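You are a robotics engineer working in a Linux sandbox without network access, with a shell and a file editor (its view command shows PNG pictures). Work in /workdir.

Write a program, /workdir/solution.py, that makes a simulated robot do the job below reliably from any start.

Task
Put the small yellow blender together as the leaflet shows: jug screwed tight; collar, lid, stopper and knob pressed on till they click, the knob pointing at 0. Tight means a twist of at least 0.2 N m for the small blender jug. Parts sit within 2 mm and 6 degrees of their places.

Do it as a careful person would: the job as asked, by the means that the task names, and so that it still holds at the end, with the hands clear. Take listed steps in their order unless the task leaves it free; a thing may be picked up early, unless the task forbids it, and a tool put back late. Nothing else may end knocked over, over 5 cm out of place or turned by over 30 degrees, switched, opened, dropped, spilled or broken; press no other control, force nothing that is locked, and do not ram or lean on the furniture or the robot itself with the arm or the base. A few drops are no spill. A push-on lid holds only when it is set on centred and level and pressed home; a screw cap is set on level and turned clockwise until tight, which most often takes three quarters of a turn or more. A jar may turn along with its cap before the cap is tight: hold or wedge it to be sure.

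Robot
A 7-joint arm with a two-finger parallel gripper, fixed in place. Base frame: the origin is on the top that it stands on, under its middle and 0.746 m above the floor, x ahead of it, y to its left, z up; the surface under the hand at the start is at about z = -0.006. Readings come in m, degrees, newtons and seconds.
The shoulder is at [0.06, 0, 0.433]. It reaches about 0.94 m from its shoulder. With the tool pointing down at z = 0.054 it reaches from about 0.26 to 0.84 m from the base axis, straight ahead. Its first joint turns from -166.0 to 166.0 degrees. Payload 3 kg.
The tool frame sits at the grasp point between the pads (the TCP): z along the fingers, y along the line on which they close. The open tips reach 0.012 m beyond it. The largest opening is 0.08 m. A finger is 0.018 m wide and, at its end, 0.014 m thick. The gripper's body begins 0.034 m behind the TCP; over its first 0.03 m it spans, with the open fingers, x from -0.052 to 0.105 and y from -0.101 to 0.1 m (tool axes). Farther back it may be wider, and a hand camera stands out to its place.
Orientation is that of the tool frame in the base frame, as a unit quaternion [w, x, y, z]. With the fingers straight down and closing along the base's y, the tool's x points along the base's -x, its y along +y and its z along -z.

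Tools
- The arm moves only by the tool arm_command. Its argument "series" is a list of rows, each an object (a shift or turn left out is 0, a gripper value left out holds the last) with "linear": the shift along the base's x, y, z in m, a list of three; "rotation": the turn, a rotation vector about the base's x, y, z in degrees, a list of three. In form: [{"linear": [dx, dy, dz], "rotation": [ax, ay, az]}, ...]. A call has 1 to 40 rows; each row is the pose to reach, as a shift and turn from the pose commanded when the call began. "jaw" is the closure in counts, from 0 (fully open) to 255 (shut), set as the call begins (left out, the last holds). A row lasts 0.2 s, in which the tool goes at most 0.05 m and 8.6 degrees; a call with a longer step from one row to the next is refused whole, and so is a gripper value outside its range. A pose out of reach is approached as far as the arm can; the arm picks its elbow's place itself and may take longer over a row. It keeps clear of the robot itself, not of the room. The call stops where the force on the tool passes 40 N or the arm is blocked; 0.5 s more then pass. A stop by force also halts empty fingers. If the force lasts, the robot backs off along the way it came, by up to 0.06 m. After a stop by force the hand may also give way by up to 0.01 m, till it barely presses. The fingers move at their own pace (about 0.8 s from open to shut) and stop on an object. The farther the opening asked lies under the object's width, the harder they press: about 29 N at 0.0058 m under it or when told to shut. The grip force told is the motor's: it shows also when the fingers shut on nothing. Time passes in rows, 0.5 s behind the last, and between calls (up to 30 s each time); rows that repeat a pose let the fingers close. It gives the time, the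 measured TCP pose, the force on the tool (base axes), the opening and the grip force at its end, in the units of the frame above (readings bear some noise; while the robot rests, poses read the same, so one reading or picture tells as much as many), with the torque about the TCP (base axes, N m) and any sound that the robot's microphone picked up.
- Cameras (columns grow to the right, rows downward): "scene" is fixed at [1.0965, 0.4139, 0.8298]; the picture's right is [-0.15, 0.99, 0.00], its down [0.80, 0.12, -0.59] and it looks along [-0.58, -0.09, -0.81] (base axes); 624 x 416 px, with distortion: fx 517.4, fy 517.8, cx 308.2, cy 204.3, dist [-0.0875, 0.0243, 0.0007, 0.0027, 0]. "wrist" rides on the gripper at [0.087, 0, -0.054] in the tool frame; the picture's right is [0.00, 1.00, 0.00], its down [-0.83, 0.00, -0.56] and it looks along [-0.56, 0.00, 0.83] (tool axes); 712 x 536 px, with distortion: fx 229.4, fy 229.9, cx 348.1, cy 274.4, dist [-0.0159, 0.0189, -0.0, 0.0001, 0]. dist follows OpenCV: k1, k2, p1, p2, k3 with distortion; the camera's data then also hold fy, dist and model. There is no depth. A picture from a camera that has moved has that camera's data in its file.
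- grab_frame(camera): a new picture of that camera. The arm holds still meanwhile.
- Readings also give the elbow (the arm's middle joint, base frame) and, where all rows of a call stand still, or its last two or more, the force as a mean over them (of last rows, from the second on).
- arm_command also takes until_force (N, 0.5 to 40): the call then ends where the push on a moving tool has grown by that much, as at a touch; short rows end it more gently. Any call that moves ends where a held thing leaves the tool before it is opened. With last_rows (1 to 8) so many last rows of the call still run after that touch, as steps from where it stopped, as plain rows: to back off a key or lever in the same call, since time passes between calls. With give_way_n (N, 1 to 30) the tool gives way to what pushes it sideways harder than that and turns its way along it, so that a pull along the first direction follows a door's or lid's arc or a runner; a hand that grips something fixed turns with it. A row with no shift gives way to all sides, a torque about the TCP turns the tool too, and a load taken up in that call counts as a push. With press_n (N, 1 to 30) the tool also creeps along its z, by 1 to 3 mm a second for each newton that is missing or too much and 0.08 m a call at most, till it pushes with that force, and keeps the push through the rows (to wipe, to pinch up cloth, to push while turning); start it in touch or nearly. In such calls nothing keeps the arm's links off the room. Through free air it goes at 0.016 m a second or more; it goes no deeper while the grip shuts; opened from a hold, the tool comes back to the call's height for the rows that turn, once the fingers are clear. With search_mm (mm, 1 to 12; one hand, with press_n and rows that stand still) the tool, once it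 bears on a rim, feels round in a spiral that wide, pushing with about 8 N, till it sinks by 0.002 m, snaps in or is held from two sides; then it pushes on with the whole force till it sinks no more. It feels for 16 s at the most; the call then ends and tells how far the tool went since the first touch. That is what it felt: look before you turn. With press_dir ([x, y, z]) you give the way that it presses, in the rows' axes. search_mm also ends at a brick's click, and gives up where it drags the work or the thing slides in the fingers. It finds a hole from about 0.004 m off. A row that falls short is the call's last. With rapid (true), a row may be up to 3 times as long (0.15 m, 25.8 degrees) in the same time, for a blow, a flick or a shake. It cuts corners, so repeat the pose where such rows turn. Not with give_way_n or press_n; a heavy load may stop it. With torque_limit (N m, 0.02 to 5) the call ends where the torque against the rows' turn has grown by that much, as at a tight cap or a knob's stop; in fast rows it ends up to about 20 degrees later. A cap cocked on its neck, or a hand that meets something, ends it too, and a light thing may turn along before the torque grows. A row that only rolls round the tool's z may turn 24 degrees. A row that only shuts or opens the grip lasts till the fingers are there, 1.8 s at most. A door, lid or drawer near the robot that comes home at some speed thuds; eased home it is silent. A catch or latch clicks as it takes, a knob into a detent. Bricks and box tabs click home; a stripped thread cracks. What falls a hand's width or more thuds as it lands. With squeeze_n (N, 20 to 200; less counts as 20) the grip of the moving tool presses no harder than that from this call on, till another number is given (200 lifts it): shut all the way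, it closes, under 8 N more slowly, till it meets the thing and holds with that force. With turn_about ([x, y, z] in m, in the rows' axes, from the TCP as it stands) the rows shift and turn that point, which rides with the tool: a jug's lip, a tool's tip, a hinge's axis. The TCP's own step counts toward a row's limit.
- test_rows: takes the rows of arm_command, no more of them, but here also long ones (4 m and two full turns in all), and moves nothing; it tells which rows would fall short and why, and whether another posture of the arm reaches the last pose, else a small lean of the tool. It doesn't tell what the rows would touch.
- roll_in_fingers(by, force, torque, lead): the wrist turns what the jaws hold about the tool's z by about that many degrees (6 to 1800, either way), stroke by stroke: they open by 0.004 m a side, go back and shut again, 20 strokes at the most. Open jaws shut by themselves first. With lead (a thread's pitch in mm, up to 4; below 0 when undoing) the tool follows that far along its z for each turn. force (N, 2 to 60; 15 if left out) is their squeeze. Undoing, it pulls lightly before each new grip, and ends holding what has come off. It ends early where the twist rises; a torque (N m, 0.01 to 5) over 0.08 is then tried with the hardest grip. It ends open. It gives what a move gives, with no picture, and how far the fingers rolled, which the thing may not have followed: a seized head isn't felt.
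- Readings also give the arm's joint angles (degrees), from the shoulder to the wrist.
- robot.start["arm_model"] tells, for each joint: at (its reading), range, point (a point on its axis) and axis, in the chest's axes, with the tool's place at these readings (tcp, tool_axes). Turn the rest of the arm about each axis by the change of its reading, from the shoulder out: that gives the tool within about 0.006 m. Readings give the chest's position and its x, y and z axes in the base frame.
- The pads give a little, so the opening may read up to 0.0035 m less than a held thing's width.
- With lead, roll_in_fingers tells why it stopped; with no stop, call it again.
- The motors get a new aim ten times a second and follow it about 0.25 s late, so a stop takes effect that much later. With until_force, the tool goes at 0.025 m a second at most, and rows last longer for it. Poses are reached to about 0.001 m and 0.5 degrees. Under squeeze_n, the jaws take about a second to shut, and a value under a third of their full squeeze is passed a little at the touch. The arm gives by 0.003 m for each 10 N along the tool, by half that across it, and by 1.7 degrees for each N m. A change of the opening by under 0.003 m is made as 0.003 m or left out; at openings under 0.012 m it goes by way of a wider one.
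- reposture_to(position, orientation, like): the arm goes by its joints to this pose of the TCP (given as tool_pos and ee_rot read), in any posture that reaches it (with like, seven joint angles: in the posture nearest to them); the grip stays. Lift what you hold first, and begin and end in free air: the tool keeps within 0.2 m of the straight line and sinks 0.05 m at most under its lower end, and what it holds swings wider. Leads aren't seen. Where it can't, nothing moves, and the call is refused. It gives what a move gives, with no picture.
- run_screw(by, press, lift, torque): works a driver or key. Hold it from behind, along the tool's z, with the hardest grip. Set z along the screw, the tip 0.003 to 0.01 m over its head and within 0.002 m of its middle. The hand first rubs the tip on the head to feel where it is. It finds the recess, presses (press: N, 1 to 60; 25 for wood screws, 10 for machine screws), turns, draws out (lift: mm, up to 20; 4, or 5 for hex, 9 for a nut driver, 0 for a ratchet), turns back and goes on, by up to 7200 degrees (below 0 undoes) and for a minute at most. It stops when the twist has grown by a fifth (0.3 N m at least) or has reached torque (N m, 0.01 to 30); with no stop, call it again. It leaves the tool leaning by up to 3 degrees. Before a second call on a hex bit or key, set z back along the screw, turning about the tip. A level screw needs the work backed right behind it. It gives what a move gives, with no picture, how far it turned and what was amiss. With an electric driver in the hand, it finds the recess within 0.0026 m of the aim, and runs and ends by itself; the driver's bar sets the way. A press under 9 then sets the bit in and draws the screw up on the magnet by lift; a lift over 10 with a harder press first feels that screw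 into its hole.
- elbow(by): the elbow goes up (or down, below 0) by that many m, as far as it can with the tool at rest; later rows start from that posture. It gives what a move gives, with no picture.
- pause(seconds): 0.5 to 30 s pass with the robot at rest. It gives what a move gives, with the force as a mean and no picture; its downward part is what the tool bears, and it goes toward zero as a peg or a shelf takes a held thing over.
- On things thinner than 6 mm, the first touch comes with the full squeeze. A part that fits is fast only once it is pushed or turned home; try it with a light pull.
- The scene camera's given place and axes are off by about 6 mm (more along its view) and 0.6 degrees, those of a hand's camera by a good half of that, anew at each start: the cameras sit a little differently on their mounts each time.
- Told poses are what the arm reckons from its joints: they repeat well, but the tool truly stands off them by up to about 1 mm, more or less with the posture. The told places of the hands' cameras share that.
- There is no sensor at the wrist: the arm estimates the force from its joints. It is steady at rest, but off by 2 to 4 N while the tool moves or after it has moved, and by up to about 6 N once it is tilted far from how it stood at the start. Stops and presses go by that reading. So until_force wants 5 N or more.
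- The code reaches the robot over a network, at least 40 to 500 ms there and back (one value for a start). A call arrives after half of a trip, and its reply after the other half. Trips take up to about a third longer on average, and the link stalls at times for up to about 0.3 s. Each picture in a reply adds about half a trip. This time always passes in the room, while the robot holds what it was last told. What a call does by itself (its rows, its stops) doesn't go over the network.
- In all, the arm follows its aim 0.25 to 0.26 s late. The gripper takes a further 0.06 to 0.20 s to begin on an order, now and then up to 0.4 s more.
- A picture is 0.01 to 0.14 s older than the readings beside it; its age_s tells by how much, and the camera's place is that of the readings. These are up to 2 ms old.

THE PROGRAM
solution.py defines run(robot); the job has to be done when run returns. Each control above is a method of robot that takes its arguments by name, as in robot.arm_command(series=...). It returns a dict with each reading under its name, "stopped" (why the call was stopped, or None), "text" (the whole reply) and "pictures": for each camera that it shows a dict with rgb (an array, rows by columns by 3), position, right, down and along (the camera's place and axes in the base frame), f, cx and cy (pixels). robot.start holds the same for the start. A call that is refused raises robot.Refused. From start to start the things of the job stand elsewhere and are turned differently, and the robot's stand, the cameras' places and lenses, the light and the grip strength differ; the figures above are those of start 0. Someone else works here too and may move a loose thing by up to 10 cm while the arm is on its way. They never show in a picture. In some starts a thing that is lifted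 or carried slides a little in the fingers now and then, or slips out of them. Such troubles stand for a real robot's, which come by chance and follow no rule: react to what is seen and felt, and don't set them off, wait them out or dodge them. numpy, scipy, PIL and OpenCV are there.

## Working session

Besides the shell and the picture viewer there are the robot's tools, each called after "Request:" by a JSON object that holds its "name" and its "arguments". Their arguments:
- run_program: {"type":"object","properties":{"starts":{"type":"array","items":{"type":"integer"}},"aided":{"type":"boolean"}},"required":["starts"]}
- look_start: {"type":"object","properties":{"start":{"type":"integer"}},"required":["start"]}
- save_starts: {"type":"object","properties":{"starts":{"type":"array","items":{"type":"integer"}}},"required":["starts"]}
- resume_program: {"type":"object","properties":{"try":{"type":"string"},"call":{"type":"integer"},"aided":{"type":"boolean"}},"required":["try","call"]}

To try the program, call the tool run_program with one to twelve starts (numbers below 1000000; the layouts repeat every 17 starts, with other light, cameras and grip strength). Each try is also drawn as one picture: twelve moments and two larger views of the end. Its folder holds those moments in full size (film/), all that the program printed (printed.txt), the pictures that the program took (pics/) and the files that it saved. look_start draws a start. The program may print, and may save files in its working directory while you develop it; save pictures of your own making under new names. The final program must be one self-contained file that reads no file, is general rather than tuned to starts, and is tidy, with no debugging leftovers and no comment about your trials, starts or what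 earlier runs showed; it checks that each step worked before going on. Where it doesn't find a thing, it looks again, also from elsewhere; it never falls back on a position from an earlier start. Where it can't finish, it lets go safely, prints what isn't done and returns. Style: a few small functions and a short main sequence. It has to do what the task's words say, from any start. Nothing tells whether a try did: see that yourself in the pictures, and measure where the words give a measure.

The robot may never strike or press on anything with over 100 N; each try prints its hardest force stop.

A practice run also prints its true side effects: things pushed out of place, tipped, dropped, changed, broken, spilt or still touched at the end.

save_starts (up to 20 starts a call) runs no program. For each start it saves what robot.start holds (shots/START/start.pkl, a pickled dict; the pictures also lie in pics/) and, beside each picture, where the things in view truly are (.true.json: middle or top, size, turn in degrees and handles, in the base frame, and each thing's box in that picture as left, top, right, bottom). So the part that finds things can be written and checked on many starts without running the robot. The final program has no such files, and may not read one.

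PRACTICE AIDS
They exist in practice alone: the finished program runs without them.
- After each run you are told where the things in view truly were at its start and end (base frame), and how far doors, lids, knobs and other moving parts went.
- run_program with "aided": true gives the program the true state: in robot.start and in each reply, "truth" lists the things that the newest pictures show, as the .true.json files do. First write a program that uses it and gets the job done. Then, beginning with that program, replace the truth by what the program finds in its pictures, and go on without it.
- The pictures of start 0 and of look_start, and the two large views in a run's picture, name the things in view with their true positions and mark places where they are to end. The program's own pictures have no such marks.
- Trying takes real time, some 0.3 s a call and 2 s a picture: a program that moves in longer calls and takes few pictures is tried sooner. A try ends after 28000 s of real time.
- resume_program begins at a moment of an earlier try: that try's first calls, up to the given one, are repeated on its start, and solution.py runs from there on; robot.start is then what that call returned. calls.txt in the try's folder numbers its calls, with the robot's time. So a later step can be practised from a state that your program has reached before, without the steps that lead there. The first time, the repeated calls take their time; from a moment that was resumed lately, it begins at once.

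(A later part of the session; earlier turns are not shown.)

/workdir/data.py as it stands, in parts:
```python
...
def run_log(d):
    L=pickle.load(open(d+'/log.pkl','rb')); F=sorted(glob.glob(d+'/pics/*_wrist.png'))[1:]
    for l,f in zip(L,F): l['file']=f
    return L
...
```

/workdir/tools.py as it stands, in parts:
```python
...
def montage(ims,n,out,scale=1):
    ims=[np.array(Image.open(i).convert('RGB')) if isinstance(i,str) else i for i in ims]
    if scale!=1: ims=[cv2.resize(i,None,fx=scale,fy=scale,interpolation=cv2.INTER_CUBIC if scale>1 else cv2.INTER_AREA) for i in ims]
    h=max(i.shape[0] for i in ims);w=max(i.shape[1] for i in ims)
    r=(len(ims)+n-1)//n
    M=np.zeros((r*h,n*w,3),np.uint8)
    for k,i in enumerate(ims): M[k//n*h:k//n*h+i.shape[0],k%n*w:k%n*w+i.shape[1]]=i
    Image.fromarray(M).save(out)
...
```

```bash
cd /workdir && cat src/c_vision.py && cat data.py tools.py
```

```text
# ---------------------------------------------------------------- outlines in pictures

def lathe(*profile):
    """Corner points of a convex round body, from pairs of radius and height in mm."""
    around = np.radians(np.arange(0, 360, 7.5))
    return MM * np.vstack([np.c_[r * np.cos(around), r * np.sin(around), 0 * around + h] for r, h in profile])


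def block(xs, ys, zs):
    return MM * np.array([(x, y, z) for x in xs for y in ys for z in zs], float)


def fingers(opening):
    gap = opening / MM / 2
    pad = block((-10, 10), (gap - 1, gap + 15), (-9, 12.5))
    shank = np.vstack([block((-10, 10), (gap + 4, gap + 16), [-7]), block((-12, 12), (gap, gap + 28), [-36])])
    return [body * [1, side, 1] for body in (pad, shank) for side in (-1, 1)]


@dataclass
class Shape:
    """Convex bodies that make one silhouette, and marks that show their own outlines."""
    bodies: list
    marks: list = ()


def twist(six):
    return shift(*six[:3]) @ turn(*six[3:])


def sample(image, pixels):
    grid = np.clip(pixels, -9, 9999).astype(np.float32)
    return cv2.remap(image, grid[..., 0], grid[..., 1], cv2.INTER_LINEAR)


class View:
    """One picture with its camera, and the bodies that hide parts of it."""

    def __init__(self, picture, mount=np.eye(4), hiding=(), lowest=np.inf):
        self.lens = picture
        self.told = shift(*picture["position"])
        self.told[:3, :3] = np.transpose([picture["right"], picture["down"], picture["along"]])
        self.frame = self.told @ mount
        self.hiding = list(hiding)
        self.rgb = cv2.GaussianBlur(picture["rgb"].astype(np.float32), (0, 0), 0.7)
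        self.limit = [self.rgb.shape[1] - 5, min(self.rgb.shape[0] - 5, picture["cy"] + lowest * picture["f"])]
        self.tones = self.rgb @ np.float32([[0.33, 0.33, 0.33], [-1, 0, 1], [-0.4, 0.8, -0.4]]).T
        self.grain = self.edge_directions()

    def edge_directions(self):
        """Per pixel the doubled angle of its edge as a vector, of length 1 for a clear edge."""
        gx, gy = (cv2.Sobel(self.tones, -1, *order, scale=0.125) for order in ((1, 0), (0, 1)))
        xx, yy, xy = (gx * gx).sum(2), (gy * gy).sum(2), (gx * gy).sum(2)
        power = xx + yy
        level = power + cv2.GaussianBlur(power, (0, 0), 3) + (1.0 + 0.015 * self.tones[..., 0]) ** 2
        return cv2.GaussianBlur(1.5 * np.dstack([xx - yy, 2 * xy]) / level[..., None], (0, 0), 0.8)

    def project(self, points):
        local = (points - self.frame[:3, 3]) @ self.frame[:3, :3]
        depth = np.maximum(local[..., 2], 0.005)
        x, y = np.clip(local[..., 0] / depth, -2, 2), np.clip(local[..., 1] / depth, -2, 2)
        k1, k2, p1, p2, k3 = self.lens.get("dist", np.zeros(5))
        rr = x * x + y * y
        gain = 1 + rr * (k1 + rr * (k2 + rr * k3))
        u = x * gain + 2 * p1 * x * y + p2 * (rr + 2 * x * x)
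        v = y * gain + 2 * p2 * x * y + p1 * (rr + 2 * y * y)
        return np.stack([self.lens["f"] * u + self.lens["cx"],
                         self.lens.get("fy", self.lens["f"]) * v + self.lens["cy"]], -1)

    def hull(self, points):
        """Indices, pixels and outward normals of the sides of a convex body's image."""
        pixels = self.project(points)
        order = cv2.convexHull(pixels.astype(np.float32), returnPoints=False).ravel()
        sides = pixels[np.roll(order, -1)] - pixels[order]
        normals = sides[:, ::-1] * [1, -1] / (np.linalg.norm(sides, axis=1, keepdims=True) + 1e-9)
        return order, pixels[order], normals

    def covers(self, body, pixels, margin):
        _, corners, normals = self.hull(body)
        return (pixels @ normals.T - (corners * normals).sum(1)).max(-1) < (margin if len(corners) > 2 else -1)

    def shows(self, pixels):
        shown = (pixels > 5).all(-1) & (pixels < self.limit).all(-1)
        for body in self.hiding:
            shown &= ~self.covers(body, pixels, 3)
        return shown

    def outline(self, shape, pose, spacing=3.0):
        """Points on the visible outline, in the part's frame, with their normals in the picture."""
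        all_points, all_normals = [], []
        for i, body in enumerate([*shape.bodies, *shape.marks]):
            order, corners, normals = self.hull(apply(pose, body))
            way = np.r_[0, np.cumsum(np.linalg.norm(np.roll(corners, -1, 0) - corners, axis=1))]
            count = int(np.clip(way[-1] / spacing, 16, 150))
            at = np.interp((np.arange(count) + 0.5) / count * way[-1], way, np.arange(len(way)))
            side, share = at.astype(int) % len(order), at[:, None] % 1
            points = body[order[side]] * (1 - share) + body[np.roll(order, -1)[side]] * share
            pixels = self.project(apply(pose, points))
            shown = self.shows(pixels)
            for other in shape.bodies if i < len(shape.bodies) else ():
                if other is not body:
                    shown &= ~self.covers(apply(pose, other), pixels, 0.5)
            all_points.append(points[shown])
            all_normals.append(normals[side][shown])
        return np.vstack(all_points), np.vstack(all_normals)

    def edges(self, pixels, normals, reach):
        """For each point, how far along its normal the best edge lies and how clear it is (0 to 1)."""
        steps = np.arange(-reach - 2.5, reach + 2.6, 0.25)
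        lines = pixels[:, None] + steps[:, None] * normals[:, None]
        across = normals[:, None, ::-1] * [1, -1]
        tones = sum(sample(self.tones, lines + k * across) for k in (-1, 0, 1)) / 3
        slope = 4 * np.linalg.norm(gaussian_filter1d(tones, 2, axis=1, order=1), axis=2)
        before, here, after = slope[:, 9:-11], slope[:, 10:-10], slope[:, 11:-9]
        sharp = here - 0.5 * (slope[:, :-20] + slope[:, 20:])
        peaks = np.maximum(sharp, 0) * (here > before) * (here >= after)
        best = np.arange(len(pixels)), (peaks * np.exp(-(steps[10:-10] / reach) ** 2)).argmax(1)
        fine = 0.125 * (before - after)[best] / np.minimum((before - 2 * here + after)[best], -1e-6)
        clear = peaks[best] ** 2 / (peaks[best] ** 2 + (1.0 + 0.012 * tones[..., 0].mean(1)) ** 2)
        return steps[10:-10][best[1]] + np.clip(fine, -0.2, 0.2), clear

    def support(self, shape, pose):
        """The share of the shape's outline that the picture bears out."""
        points, normals = self.outline(shape, pose)
        if len(points) < 10:
            return 0.0
        return self.edges(self.project(apply(pose, points)), normals, 1.25)[1].mean()

    def match(self, shape, poses):
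        """Rough scores of poses that lie near to each other."""
        points, normals = self.outline(shape, poses[len(poses) // 2], 5.0)
        if len(points) < 10:
            return np.zeros(len(poses))
        world = points @ poses[:, :3, :3].transpose(0, 2, 1) + poses[:, None, :3, 3]
        doubled = np.c_[normals[:, 0] ** 2 - normals[:, 1] ** 2, 2 * normals.prod(1)]
        return (sample(self.grain, self.project(world)) * doubled).sum(2).mean(1)


def edge_gaps(view, shape, pose, reach):
    """Finds the outline's edges and gives a function that tells how far another pose misses them."""
    points, normals = view.outline(shape, pose)
    if not len(points):
        return lambda other: np.zeros(0)
    pixels = view.project(apply(pose, points))
    offsets, clear = view.edges(pixels, normals, reach)
    return lambda other: clear * (((view.project(apply(other, points)) - pixels) * normals).sum(1) - offsets)


def solve(gaps, spread, scale):
    """The most likely parameters, each expected to lie within its spread."""
    def residuals(x):
        r = gaps(x * spread) / scale
        return np.r_[np.sign(r) * np.sqrt(np.log1p(r * r)), x]
    return least_squares(residuals, np.zeros(len(spread)), method="lm", xtol=1e-3, ftol=1e-4).x * spread


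def refine(views, shape, pose, spread, pivot=None):
    """Moves the pose onto the pictures' edges, by shifts and turns about the pivot's axes."""
    pivot = shift(*pose[:3, 3]) if pivot is None else pivot
    for reach in (3.0, 2.0, 1.25):
        finders, local = [edge_gaps(view, shape, pose, reach) for view in views], inverse(pivot) @ pose
        six = solve(lambda x: np.concatenate([gaps(pivot @ twist(x) @ local) for gaps in finders]), spread, reach / 3)
        pose = pivot @ twist(six) @ local
    return pose


def slid(pose, span, step):
    """The pose at the places of a level grid round it."""
    ticks = np.arange(-round(span / step), round(span / step) + 1) * step
    poses = np.tile(pose, (len(ticks) ** 2, 1, 1))
    poses[:, :2, 3] += np.stack(np.meshgrid(ticks, ticks), -1).reshape(-1, 2)
    return poses


def best_match(view, shape, poses):
    scores = view.match(shape, poses)
    return scores.max(), poses[scores.argmax()]


import glob,pickle,numpy as np,sys,time
from tools import load,montage,above,look_at
for f in sorted(glob.glob('src/[a-z]_*.py')): exec(compile(open(f).read(),f,'exec'))
np.set_printoptions(precision=2,suppress=True,linewidth=220)
MID=dict(base=(0,-.029,.0415),collar=(0,0,.015),rotor=(0,0,.018),gasket=(0,0,.0018),jug=(-.0195,0,.0575),lid=(0,0,.013),stopper=(0,0,.0115),knob=(0,0,.0085))
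def true_pose(t,n): return shift(*t['centre'])@turn(z=t['yaw'])@shift(*(-np.array(MID[n])))
def run_log(d):
    L=pickle.load(open(d+'/log.pkl','rb')); F=sorted(glob.glob(d+'/pics/*_wrist.png'))[1:]
    for l,f in zip(L,F): l['file']=f
    return L
def draw(v,shape,pose,size=110,zoom=3,gamma=.6):
    p,n=v.outline(shape,pose); u=v.project(apply(pose,p)); m=v.project(apply(pose,np.vstack([*shape.bodies,*shape.marks]))); m=(m.min(0)+m.max(0))/2
    M=np.array([[zoom,0,zoom*(size/2-m[0])],[0,zoom,zoom*(size/2-m[1])]]); im=cv2.warpAffine((255*(v.lens['rgb']/255.)**gamma).astype(np.uint8),M,(int(size*zoom),)*2,flags=cv2.INTER_CUBIC)
    if len(u):
        c=v.edges(u,n,1.25)[1]
        for q,w in zip(u@M[:,:2].T+M[:,2],c): cv2.circle(im,(int(q[0]*4),int(q[1]*4)),4,(0,255,0) if w>.5 else (255,0,255),-1,cv2.LINE_AA,2)
    return im
import json,glob,pickle,numpy as np,cv2
from PIL import Image
def truth(s):
    t={}
    for c in('scene','wrist'):
        for x in json.load(open(f'shots/{s}/pics/000_{c}.true.json'))['things']: t[x['name']]=x
    return t
def montage(ims,n,out,scale=1):
    ims=[np.array(Image.open(i).convert('RGB')) if isinstance(i,str) else i for i in ims]
    if scale!=1: ims=[cv2.resize(i,None,fx=scale,fy=scale,interpolation=cv2.INTER_CUBIC if scale>1 else cv2.INTER_AREA) for i in ims]
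    h=max(i.shape[0] for i in ims);w=max(i.shape[1] for i in ims)
    r=(len(ims)+n-1)//n
    M=np.zeros((r*h,n*w,3),np.uint8)
    for k,i in enumerate(ims): M[k//n*h:k//n*h+i.shape[0],k%n*w:k%n*w+i.shape[1]]=i
    Image.fromarray(M).save(out)
def load(path):
    c=json.load(open(path[:-4]+'.json')); c={k:(np.array(v) if isinstance(v,list) else v) for k,v in c.items()}
    c['rgb']=np.array(Image.open(path).convert('RGB')); return c
def project(c,P):
    d=np.asarray(P,float)-c['position']; z=d@c['along']; x=d@c['right']/z; y=d@c['down']/z
    k1,k2,p1,p2,k3=c['dist']; r=x*x+y*y; g=1+r*(k1+r*(k2+r*k3))
    return np.stack([c['f']*(x*g+2*p1*x*y+p2*(r+2*x*x))+c['cx'],c['fy']*(y*g+p1*(r+2*y*y)+2*p2*x*y)+c['cy']],-1)
def plane(c,o,u,v,w,h,res):
    X,Y=np.meshgrid((np.arange(w)-w/2)*res,(np.arange(h)-h/2)*res)
    P=np.array(o)+X[...,None]*np.array(u)+Y[...,None]*np.array(v)
    m=project(c,P).astype(np.float32)
    return cv2.remap(c['rgb'],m[...,0],m[...,1],cv2.INTER_CUBIC)
def look_at(c,t,size=0.06,n=400,gamma=1):
    "virtual camera aimed at t, upright"
    t=np.array(t,float); a=t-c['position']; a/=np.linalg.norm(a)
    u=np.cross(a,[0,0,1]); u/=np.linalg.norm(u); v=np.cross(a,u)
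    im=plane(c,t,u,v,n,n,2*size/n)
    return (255*(im/255.)**gamma).astype(np.uint8)
def rz(a):
    a=np.radians(a); return np.array([[np.cos(a),-np.sin(a),0],[np.sin(a),np.cos(a),0],[0,0,1]])
def grid(im,res,step=0.005,off=(0,0)):
    im=np.ascontiguousarray(im); h,w=im.shape[:2]; o=im.copy()
    for k in range(-40,41):
        x=int(round(w/2+(k*step-off[0])/res)); y=int(round(h/2-(k*step-off[1])/res))
        cv2.line(o,(x,0),(x,h),(0,255,0) if k else (255,0,255),1); cv2.line(o,(0,y),(w,y),(0,255,0) if k else (255,0,255),1)
    im=cv2.addWeighted(im,.8,o,.2,0)
    for k in range(-40,41,2):
        x=int(round(w/2+(k*step-off[0])/res)); y=int(round(h/2-(k*step-off[1])/res))
        cv2.putText(im,str(round(k*step*1000)),(x-8,12),0,.4,(255,0,0),1); cv2.putText(im,str(round(k*step*1000)),(0,y+4),0,.4,(255,0,0),1)
    return im
def side(c,foot,hc,size,n=500,gamma=.5,step=.005):
    t=np.array(foot,float)+[0,0,hc]; a=t-c['position']; u=np.cross(a,[0,0,1]); u/=np.linalg.norm(u)
    im=plane(c,t,u,[0,0,-1],n,n,2*size/n)
    return grid((255*(im/255.)**gamma).astype(np.uint8),2*size/n,step,(0,hc))
def above(c,t,yaw,size,n=500,gamma=.6,step=.005,off=(0,0)):
    R=rz(yaw); im=plane(c,np.array(t)+R@[*off,0],R[:,0],-R[:,1],n,n,2*size/n)
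    im=(255*(im/255.)**gamma).astype(np.uint8)
    return grid(im,2*size/n,step,off) if step else im
```

```bash
cd /workdir && cat collect.py && cat fit0.py
```

```text
import pickle
np.set_printoptions(precision=1,suppress=True,linewidth=200)
MID=dict(base=(0,-.030,.0415),collar=(0,0,.015),rotor=(0,0,.018),gasket=(0,0,.0018),jug=(-.0195,0,.0575),lid=(0,0,.013),stopper=(0,0,.0115),knob=(0,0,.0085))
def true_pose(t,n): return shift(*t['centre'])@turn(z=t['yaw'])@shift(*(-np.array(MID[n])))
def run(robot):
    A=Arm(robot); log=[]; T={}; 
    def upd(r,held=None):
        for t in r['truth']:
            n=t['name'].split()[-1]
            if n in T and n!=held and (np.linalg.norm(np.subtract(T[n]['centre'],t['centre']))>.0025): print('  MOVED',n,T[n]['centre'],t['centre'],T[n]['yaw'],t['yaw'],t['tilt'],'t',A.reading['time_s'])
            T[n]=t
    upd(robot.start)
    def snap(tag,n=None,held=False,G=None):
        r=robot.grab_frame(camera='wrist'); upd(r,n if held else None); log.append(dict(tag=tag,part=n,truth=dict(T),seen=[t['name'].split()[-1] for t in r['truth']],tool=A.pose,opening=A.opening,G=G))
        pickle.dump(log,open('log.pkl','wb'))
    def say(tag): r=A.reading; print(tag,r['time_s'],'h %.1f'%(1e3*(r['tool_pos'][2]-z0)),r['ft_force'],r['opening'],r['grip_force'],A.sounds.split()); A.sounds=''
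    P=lambda n:true_pose(T[n],n)
    z0=np.mean([P(n)[2,3] for n in('base','collar','jug','lid','stopper','knob')]); B=lambda:at_height(P('base'),z0)
    A.move(at_height(A.aim,.34),at_height(B()@shift(.05,-.05)@hand(0),.34),B()@shift(.05,-.05,.24)@hand(0)); snap('first')
    A.move(B()@shift(.26,-.05,.22)@hand(0)); snap('survey')
    for yaw,lean,h,back in((0,0,.16,.07),(-80,0,.15,.03),(90,20,.14,.03),(180,-25,.15,0.0),(180,0,.19,.1)):
        A.move(B()@shift(z=h)@turn(z=yaw)@shift(back)@hand(0,lean)); snap('cal')
    A.move(B()@shift(-.14,-.05,.22)@hand(0)); snap('survey')
    def g(h,yaw,lean=0): return shift(z=h+.012*np.cos(np.radians(lean))+.009*abs(np.sin(np.radians(lean))))@hand(yaw,lean)
    def rim(a,side): return turn(z=a)@shift(0,-.0415*side,.103)@hand(0)@turn(x=-2.7*side)
    def far(n,h): return next(G for l in range(0,-50,-2) for G in [g(h,180,l)] if in_reach(at_height(shift(*P(n)[:3,3]),z0)@turn(z=heading(B()))@G))
    def step(n):
        seat={'collar':shift(z=.072),'rotor':shift(z=.074),'gasket':shift(z=.084),'jug':shift(z=.094)@turn(z=185),'lid':shift(z=.195),'stopper':shift(z=.213),'knob':shift(0,-.089,.041)}[n]
        entry=dict(collar=.011,rotor=.028,gasket=.027,jug=.017,lid=.008,stopper=.008,knob=.011)[n]
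        def where():
            p=P(n)
            if T[n]['tilt']>8: print('TILTED',T[n]); raise GiveUp
            if abs(p[2,3]-z0)<.0018 and n!='rotor': p=at_height(p,z0)
            return p if n in('jug','knob') else shift(*p[:3,3])@turn(z=heading(B())+(wrap(heading(p)-heading(B()),90) if n=='collar' else 0))
        G={'collar':lambda:g(.012,45),'rotor':lambda:g(.0235,0),'gasket':lambda:shift(y=.0217)@g(.0003,0),'jug':lambda:rim(0,1),'lid':lambda:far(n,.0135),'stopper':lambda:far(n,.009),'knob':lambda:g(.003,90,15)}[n]()
        w=dict(collar=.08,rotor=.04,gasket=.016,jug=.03,lid=.065,stopper=.06,knob=.05)[n]
        safe=z0+(.17 if n in('collar','rotor','gasket','jug') else .28)
        tool=where()@G
        A.move(at_height(A.aim,safe),at_height(tool,max(safe,tool[2,3]+.11)),raised(tool,.11)); A.jaws(w); snap('high',n)
        if apart(tool,where()@G)>.02: raise Retry('moved')
        A.move(raised(where()@G,.055)); snap('low',n)
        if apart(tool,where()@G)>.02: raise Retry('moved')
        tool=where()@G; A.move(raised(tool,.035)); 
        if A.feel(tool): say('touched'); A.move(raised(A.aim,.0005))
        if n=='lid': print('lid',tilt(G@hand(0)).round(),A.reading['joint angles'],A.reading['ft_force'],(A.pose-tool)[:3,3]*1e3); robot.grab_frame(camera='scene')
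        A.jaws(.036 if n=='lid' else 0); say('grip '+n)
        def inhand(tag):
            snap(tag,n,True,G); d=inverse(A.pose@inverse(G))@P(n); print('   ',tag,d[:3,3]*1e3,round(heading(d)),T[n]['tilt'],A.opening)
            if A.opening<.002 or np.linalg.norm(d[:3,3])>.02: raise Retry('lost')
            return d
        inhand('gripped')
        goal=lambda:B()@seat@G
        over=raised(goal(),entry+.025)
        side=(B()@seat)[:3,3]-where()[:3,3]; side[2]=0; side*=min(1,(.15 if n=='jug' else .13)/np.linalg.norm(side)); near=shift(*-side)@over
        if n=='knob': near=shift(*(B()[:3,:3]@[.08,-.02,0]))@over
        lift=raised(tool,.025)
        if n in('lid','stopper'): A.move(lift,at_height(shift(*(side*.4))@lift,lift[2,3]+.03),at_height(shift(*(side*.4))@lift,over[2,3]),near,step=.02)
        elif n=='knob': A.move(lift,at_height(lift,over[2,3]),near,step=.02)
        else: A.move(at_height(lift,over[2,3]),near,step=.02)
        inhand('near'); A.move(raised(goal(),entry+.025),step=.02); d=inhand('over')
        if np.linalg.norm(d[:3,3])>.0015: G=shift(*-d[:3,3])@G
        A.move(raised(goal(),entry+.004),step=.01); inhand('entry')
        t=A.feel(raised(goal(),-.002),step=.002); print('   seat gap %.1f'%(1e3*(A.pose-goal())[2,3]),t,A.sounds.split())
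        if n=='jug':
            done=0; axis=B()[:3,3]
            twist=lambda:(np.cross(A.pose[:3,3]-axis,A.reading['ft_force'])+A.reading['torque'])[2]
            def rot(a,per,**k):
                nonlocal done
                m=int(np.ceil(a/per)); h0=wrist_roll(A.pose)+bearing(A.pose)
                s=A.command([{'rotation':[0,0,-a*i/m]} for i in range(1,m+1)],turn_about=[*(axis-A.pose[:3,3])[:2],0],press_dir=[0,0,-1],**k)
                done+=h0-wrist_roll(A.pose)-bearing(A.pose); print('   turned %.1f twist %.2f'%(done,twist()),A.opening,'h %.1f'%(1e3*(A.pose[2,3]-z0)),s[:90],A.sounds.split()); return s
            rot(135,7.5,press_n=5,torque_limit=.4); rot(135,7.5,press_n=5,torque_limit=.4)
            A.jaws(.02); t=at_height(B()@turn(z=185-done)@rim(270,-1),A.pose[2,3])
            A.move(raised(A.aim,.035),raised(t,.035)); A.feel(t); A.jaws(0)
            rot(120,7.5,press_n=5,torque_limit=.4) or rot(120,7.5,press_n=5,torque_limit=.4) or rot(55,1.5,press_n=10,torque_limit=.4)
        A.jaws({'gasket':.013,'rotor':.02,'jug':.02}.get(n,w)); A.move(raised(A.aim,.035)); snap('released',n,True)
        if n in('collar','lid','stopper','knob'):
            top,wp=dict(collar=(.03,.04),lid=(.026,.022),stopper=(.023,0),knob=(.017,0))[n]
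            t=B()@seat@(shift(y=.0056)@g(top,90,15) if n=='knob' else g(top,45 if n=='collar' else 180))
            A.move(raised(t,.012)); A.jaws(wp); A.feel(raised(t,-.003),step=.002); print('   top gap %.1f'%(1e3*(A.pose-t)[2,3]),A.sounds.split())
            for f in(12,18,24,30):
                A.press(f,4)
                if 'snap' in A.sounds: break
            say('   pressed %d'%f); A.move(raised(t,.03))
        A.move(B()@(shift(0,-.12,.13)@hand(90,15) if n=='knob' else shift(z=.17+.11*(n in('jug','lid','stopper')))@turn(z=heading(A.aim@hand(0))-heading(B()))@shift(.07)@hand(0))); snap('check',n,True)
        d=inverse(B()@seat)@P(n); print('   RESULT',n,d[:3,3]*1e3,round(heading(d)),T[n]['tilt'])
    for n in('collar','rotor','gasket','jug','lid','stopper','knob'):
        for i in range(4):
            try: step(n); break
            except Retry as e:
                print('RETRY',n,str(e)[:50],'from pick',(A.pose-P(n))[:3,3]*1e3); say('  at'); A.move(at_height(A.aim,z0+.28)); snap('lost',n)
            except GiveUp: return
from tools import *
from scipy.optimize import least_squares
from scipy.spatial.transform import Rotation as Rot
from scipy.ndimage import gaussian_filter1d
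np.set_printoptions(precision=4,suppress=True,linewidth=200)
def fix(c,e):
    A=np.array([c['right'],c['down'],c['along']]).T
    B=A@Rot.from_rotvec(e[3:6]).as_matrix()
    d=dict(c,position=c['position']+A@e[:3],right=B[:,0],down=B[:,1],along=B[:,2])
    if len(e)>6: d['f']=c['f']*(1+e[6]); d['fy']=c['fy']*(1+e[6])
    return d
def circ(r,lo,hi,a,sign=1,c=(0,0)):
    n=np.c_[np.cos(a),np.sin(a)]
    return np.c_[n*r+c,n*sign,np.full(len(a),lo),np.full(len(a),hi)]
def place(M,pose,cam):
    R=rz(pose[3])[:2,:2]; xy=M[:,:2]@R.T+pose[:2]; n=M[:,2:4]@R.T
    face=((cam['position'][:2]-xy)*n).sum(1)>0
    P=np.c_[xy,pose[2]+np.where(face,M[:,4],M[:,5])]
    return P,np.c_[n,0*n[:,0]]
def find(c,P,N,reach):
    u=project(c,P); t=project(c,P+1e-4*np.cross([0,0,1],N))-u; n=np.c_[t[:,1],-t[:,0]]; n/=np.linalg.norm(n,axis=1)[:,None]
    n*=np.sign(((project(c,P+1e-4*N)-u)*n).sum(1))[:,None]
    s=np.arange(-reach-2,reach+2.01,.25); g=(u[:,None]+s[None,:,None]*n[:,None]).astype(np.float32)
    pr=cv2.remap(c['rgb'].astype(np.float32),g[...,0],g[...,1],cv2.INTER_LINEAR)
    d=gaussian_filter1d(pr,3,axis=1,order=1)*4
    d=np.linalg.norm(d,axis=2)[:,8:-8]; s=s[8:-8]
    k=d.argmax(1); w=d.max(1); ok=(k>0)&(k<len(s)-1)&(w>4)&(u[:,0]>5)&(u[:,0]<707)&(u[:,1]>5)&(u[:,1]<445)
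    k=np.clip(k,1,len(s)-2); i=np.arange(len(k)); a,b,cc=d[i,k-1],d[i,k],d[i,k+1]
    off=s[k]+.25*.5*(a-cc)/np.minimum(a-2*b+cc,-1e-6)
    return u+n*np.where(ok,off,0)[:,None],n,ok*np.minimum(w/15,1)
def seg(p,q,n,lo,hi,k=5):
    t=np.linspace(0,1,k)[:,None]; return np.c_[np.array(p)*(1-t)+np.array(q)*t,np.tile([*n,lo,hi],(k,1))]
def ring(g):
    ro,ri,h,rd,hd,ga=g
    a=np.radians(np.concatenate([np.linspace(16,74,16)+90*k for k in range(4)]))
    M=[circ(ro,-h,0,a),circ(ri,-h,-0.002,a,-1),circ(rd,-h,-hd,np.radians(np.arange(0,360,15)))]
    for k in range(4):
        for s in(-1,1):
            b=np.radians(90*k+s*ga); e=np.array([np.cos(b),np.sin(b)]); M.append(seg(e*.033,e*.037,-s*np.array([-e[1],e[0]]),-h,0,3))
    return np.vstack(M)
if __name__=='__main__':
    V=pickle.load(open('runs/004_start0/views.pkl','rb'))
    C=V['top'][:3]+[load('runs/003_start0/pics/%03d_wrist.png'%i) for i in(8,16)]+[load('shots/0/pics/000_wrist.png'),V['dial'][0],V['jug'][2],V['jug'][0]]
    x=np.r_[0.4488,0.3349,0.087,43.7,np.zeros(7),.0385,.030,.011,.009,.010,11]
    for reach in(14,10,6,4,3,2,2):
        obs=[]
        for c in C:
            cc=fix(c,x[4:11]); obs.append(find(cc,*place(ring(x[11:]),x[:4],cc),min(reach,max(2,reach*0.08/np.linalg.norm(cc['position']-x[:3])))))
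        def res(x,cat=True):
            r=[]
            for c,(q,n,w) in zip(C,obs):
                cc=fix(c,x[4:11]); P,_=place(ring(x[11:]),x[:4],cc); r.append(((project(cc,P)-q)*n).sum(1)*w)
            return np.concatenate(r+[x[4:7]/.01,x[7:11]/.02]) if cat else r
        x=least_squares(res,x,loss='cauchy',f_scale=reach/6,x_scale='jac').x
        print(x,[round(float(np.median(abs(r[r!=0]))),2) for r in res(x,False)])
    np.save('cal0.npy',x)
    ims=[]
    for c in C:
        cc=fix(c,x[4:11]); im=cv2.resize(c['rgb'],None,fx=3,fy=3,interpolation=cv2.INTER_CUBIC)
        u=project(cc,place(ring(x[11:]),x[:4],cc)[0])*3+1
        for p in u: cv2.circle(im,tuple(int(round(v)) for v in np.clip(p,-9e3,9e3)),1,(0,255,0),-1)
        m=np.clip(np.median(u,0).astype(int),250,[712*3-250,536*3-250]); ims.append(im[m[1]-250:m[1]+250,m[0]-250:m[0]+250])
    montage(ims,3,'v/a.png',0.8)
```

View /workdir/start0/pics/000_scene.png

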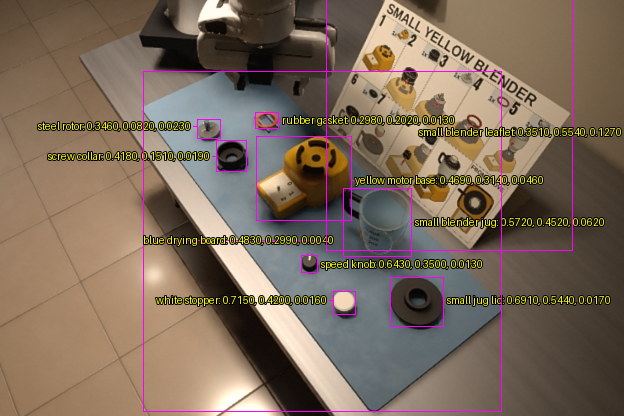

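```bash
cd /workdir && python3 -c "
from data import *
L=run_log('runs/014_start11')
print([(i,l['tag'],l['part']) for i,l in enumerate(L)])
montage([L[i]['file'] for i in (0,1,2,3,4,7)],3,'v/a.png',0.75)
"
```

```text
[(0, 'first', None), (1, 'survey', None), (2, 'cal', None), (3, 'cal', None), (4, 'cal', None), (5, 'cal', None), (6, 'cal', None), (7, 'survey', None), (8, 'high', 'collar'), (9, 'low', 'collar'), (10, 'gripped', 'collar'), (11, 'near', 'collar'), (12, 'over', 'collar'), (13, 'entry', 'collar'), (14, 'released', 'collar'), (15, 'check', 'collar'), (16, 'high', 'rotor'), (17, 'low', 'rotor'), (18, 'gripped', 'rotor'), (19, 'near', 'rotor'), (20, 'over', 'rotor'), (21, 'entry', 'rotor'), (22, 'released', 'rotor'), (23, 'check', 'rotor'), (24, 'high', 'gasket'), (25, 'low', 'gasket'), (26, 'gripped', 'gasket'), (27, 'near', 'gasket'), (28, 'over', 'gasket'), (29, 'entry', 'gasket'), (30, 'released', 'gasket'), (31, 'check', 'gasket'), (32, 'high', 'jug'), (33, 'low', 'jug'), (34, 'gripped', 'jug'), (35, 'near', 'jug'), (36, 'over', 'jug'), (37, 'entry', 'jug'), (38, 'released', 'jug'), (39, 'check', 'jug')]
```

View /workdir/v/a.png

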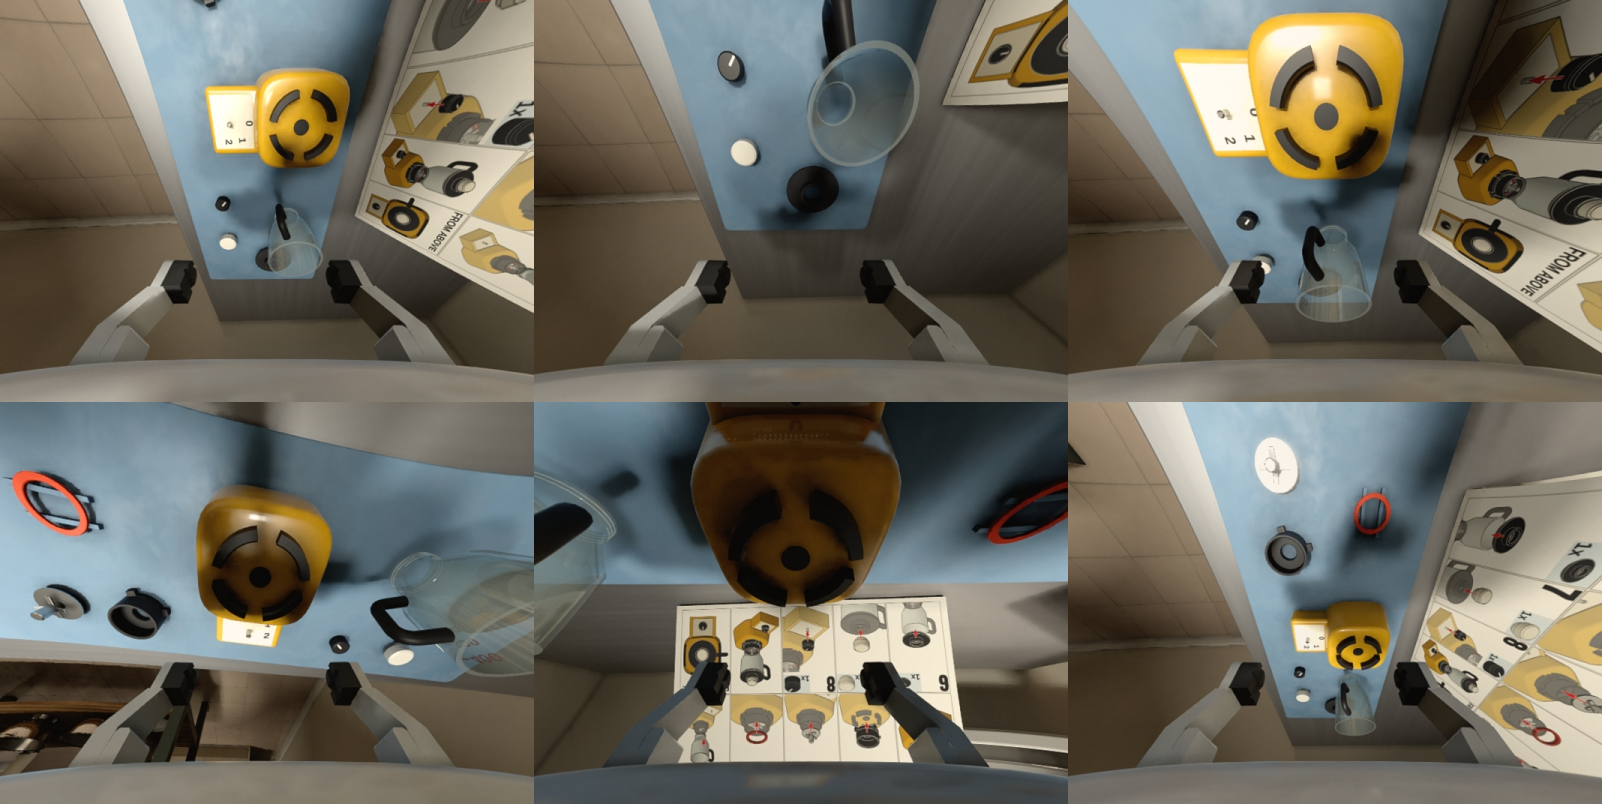

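```bash
cd /workdir && python3 -c "
from data import *
montage(['shots/%d/pics/000_scene.png'%i for i in range(1,17)],4,'v/a.png',0.62)
"
```

```text
(no output)
```

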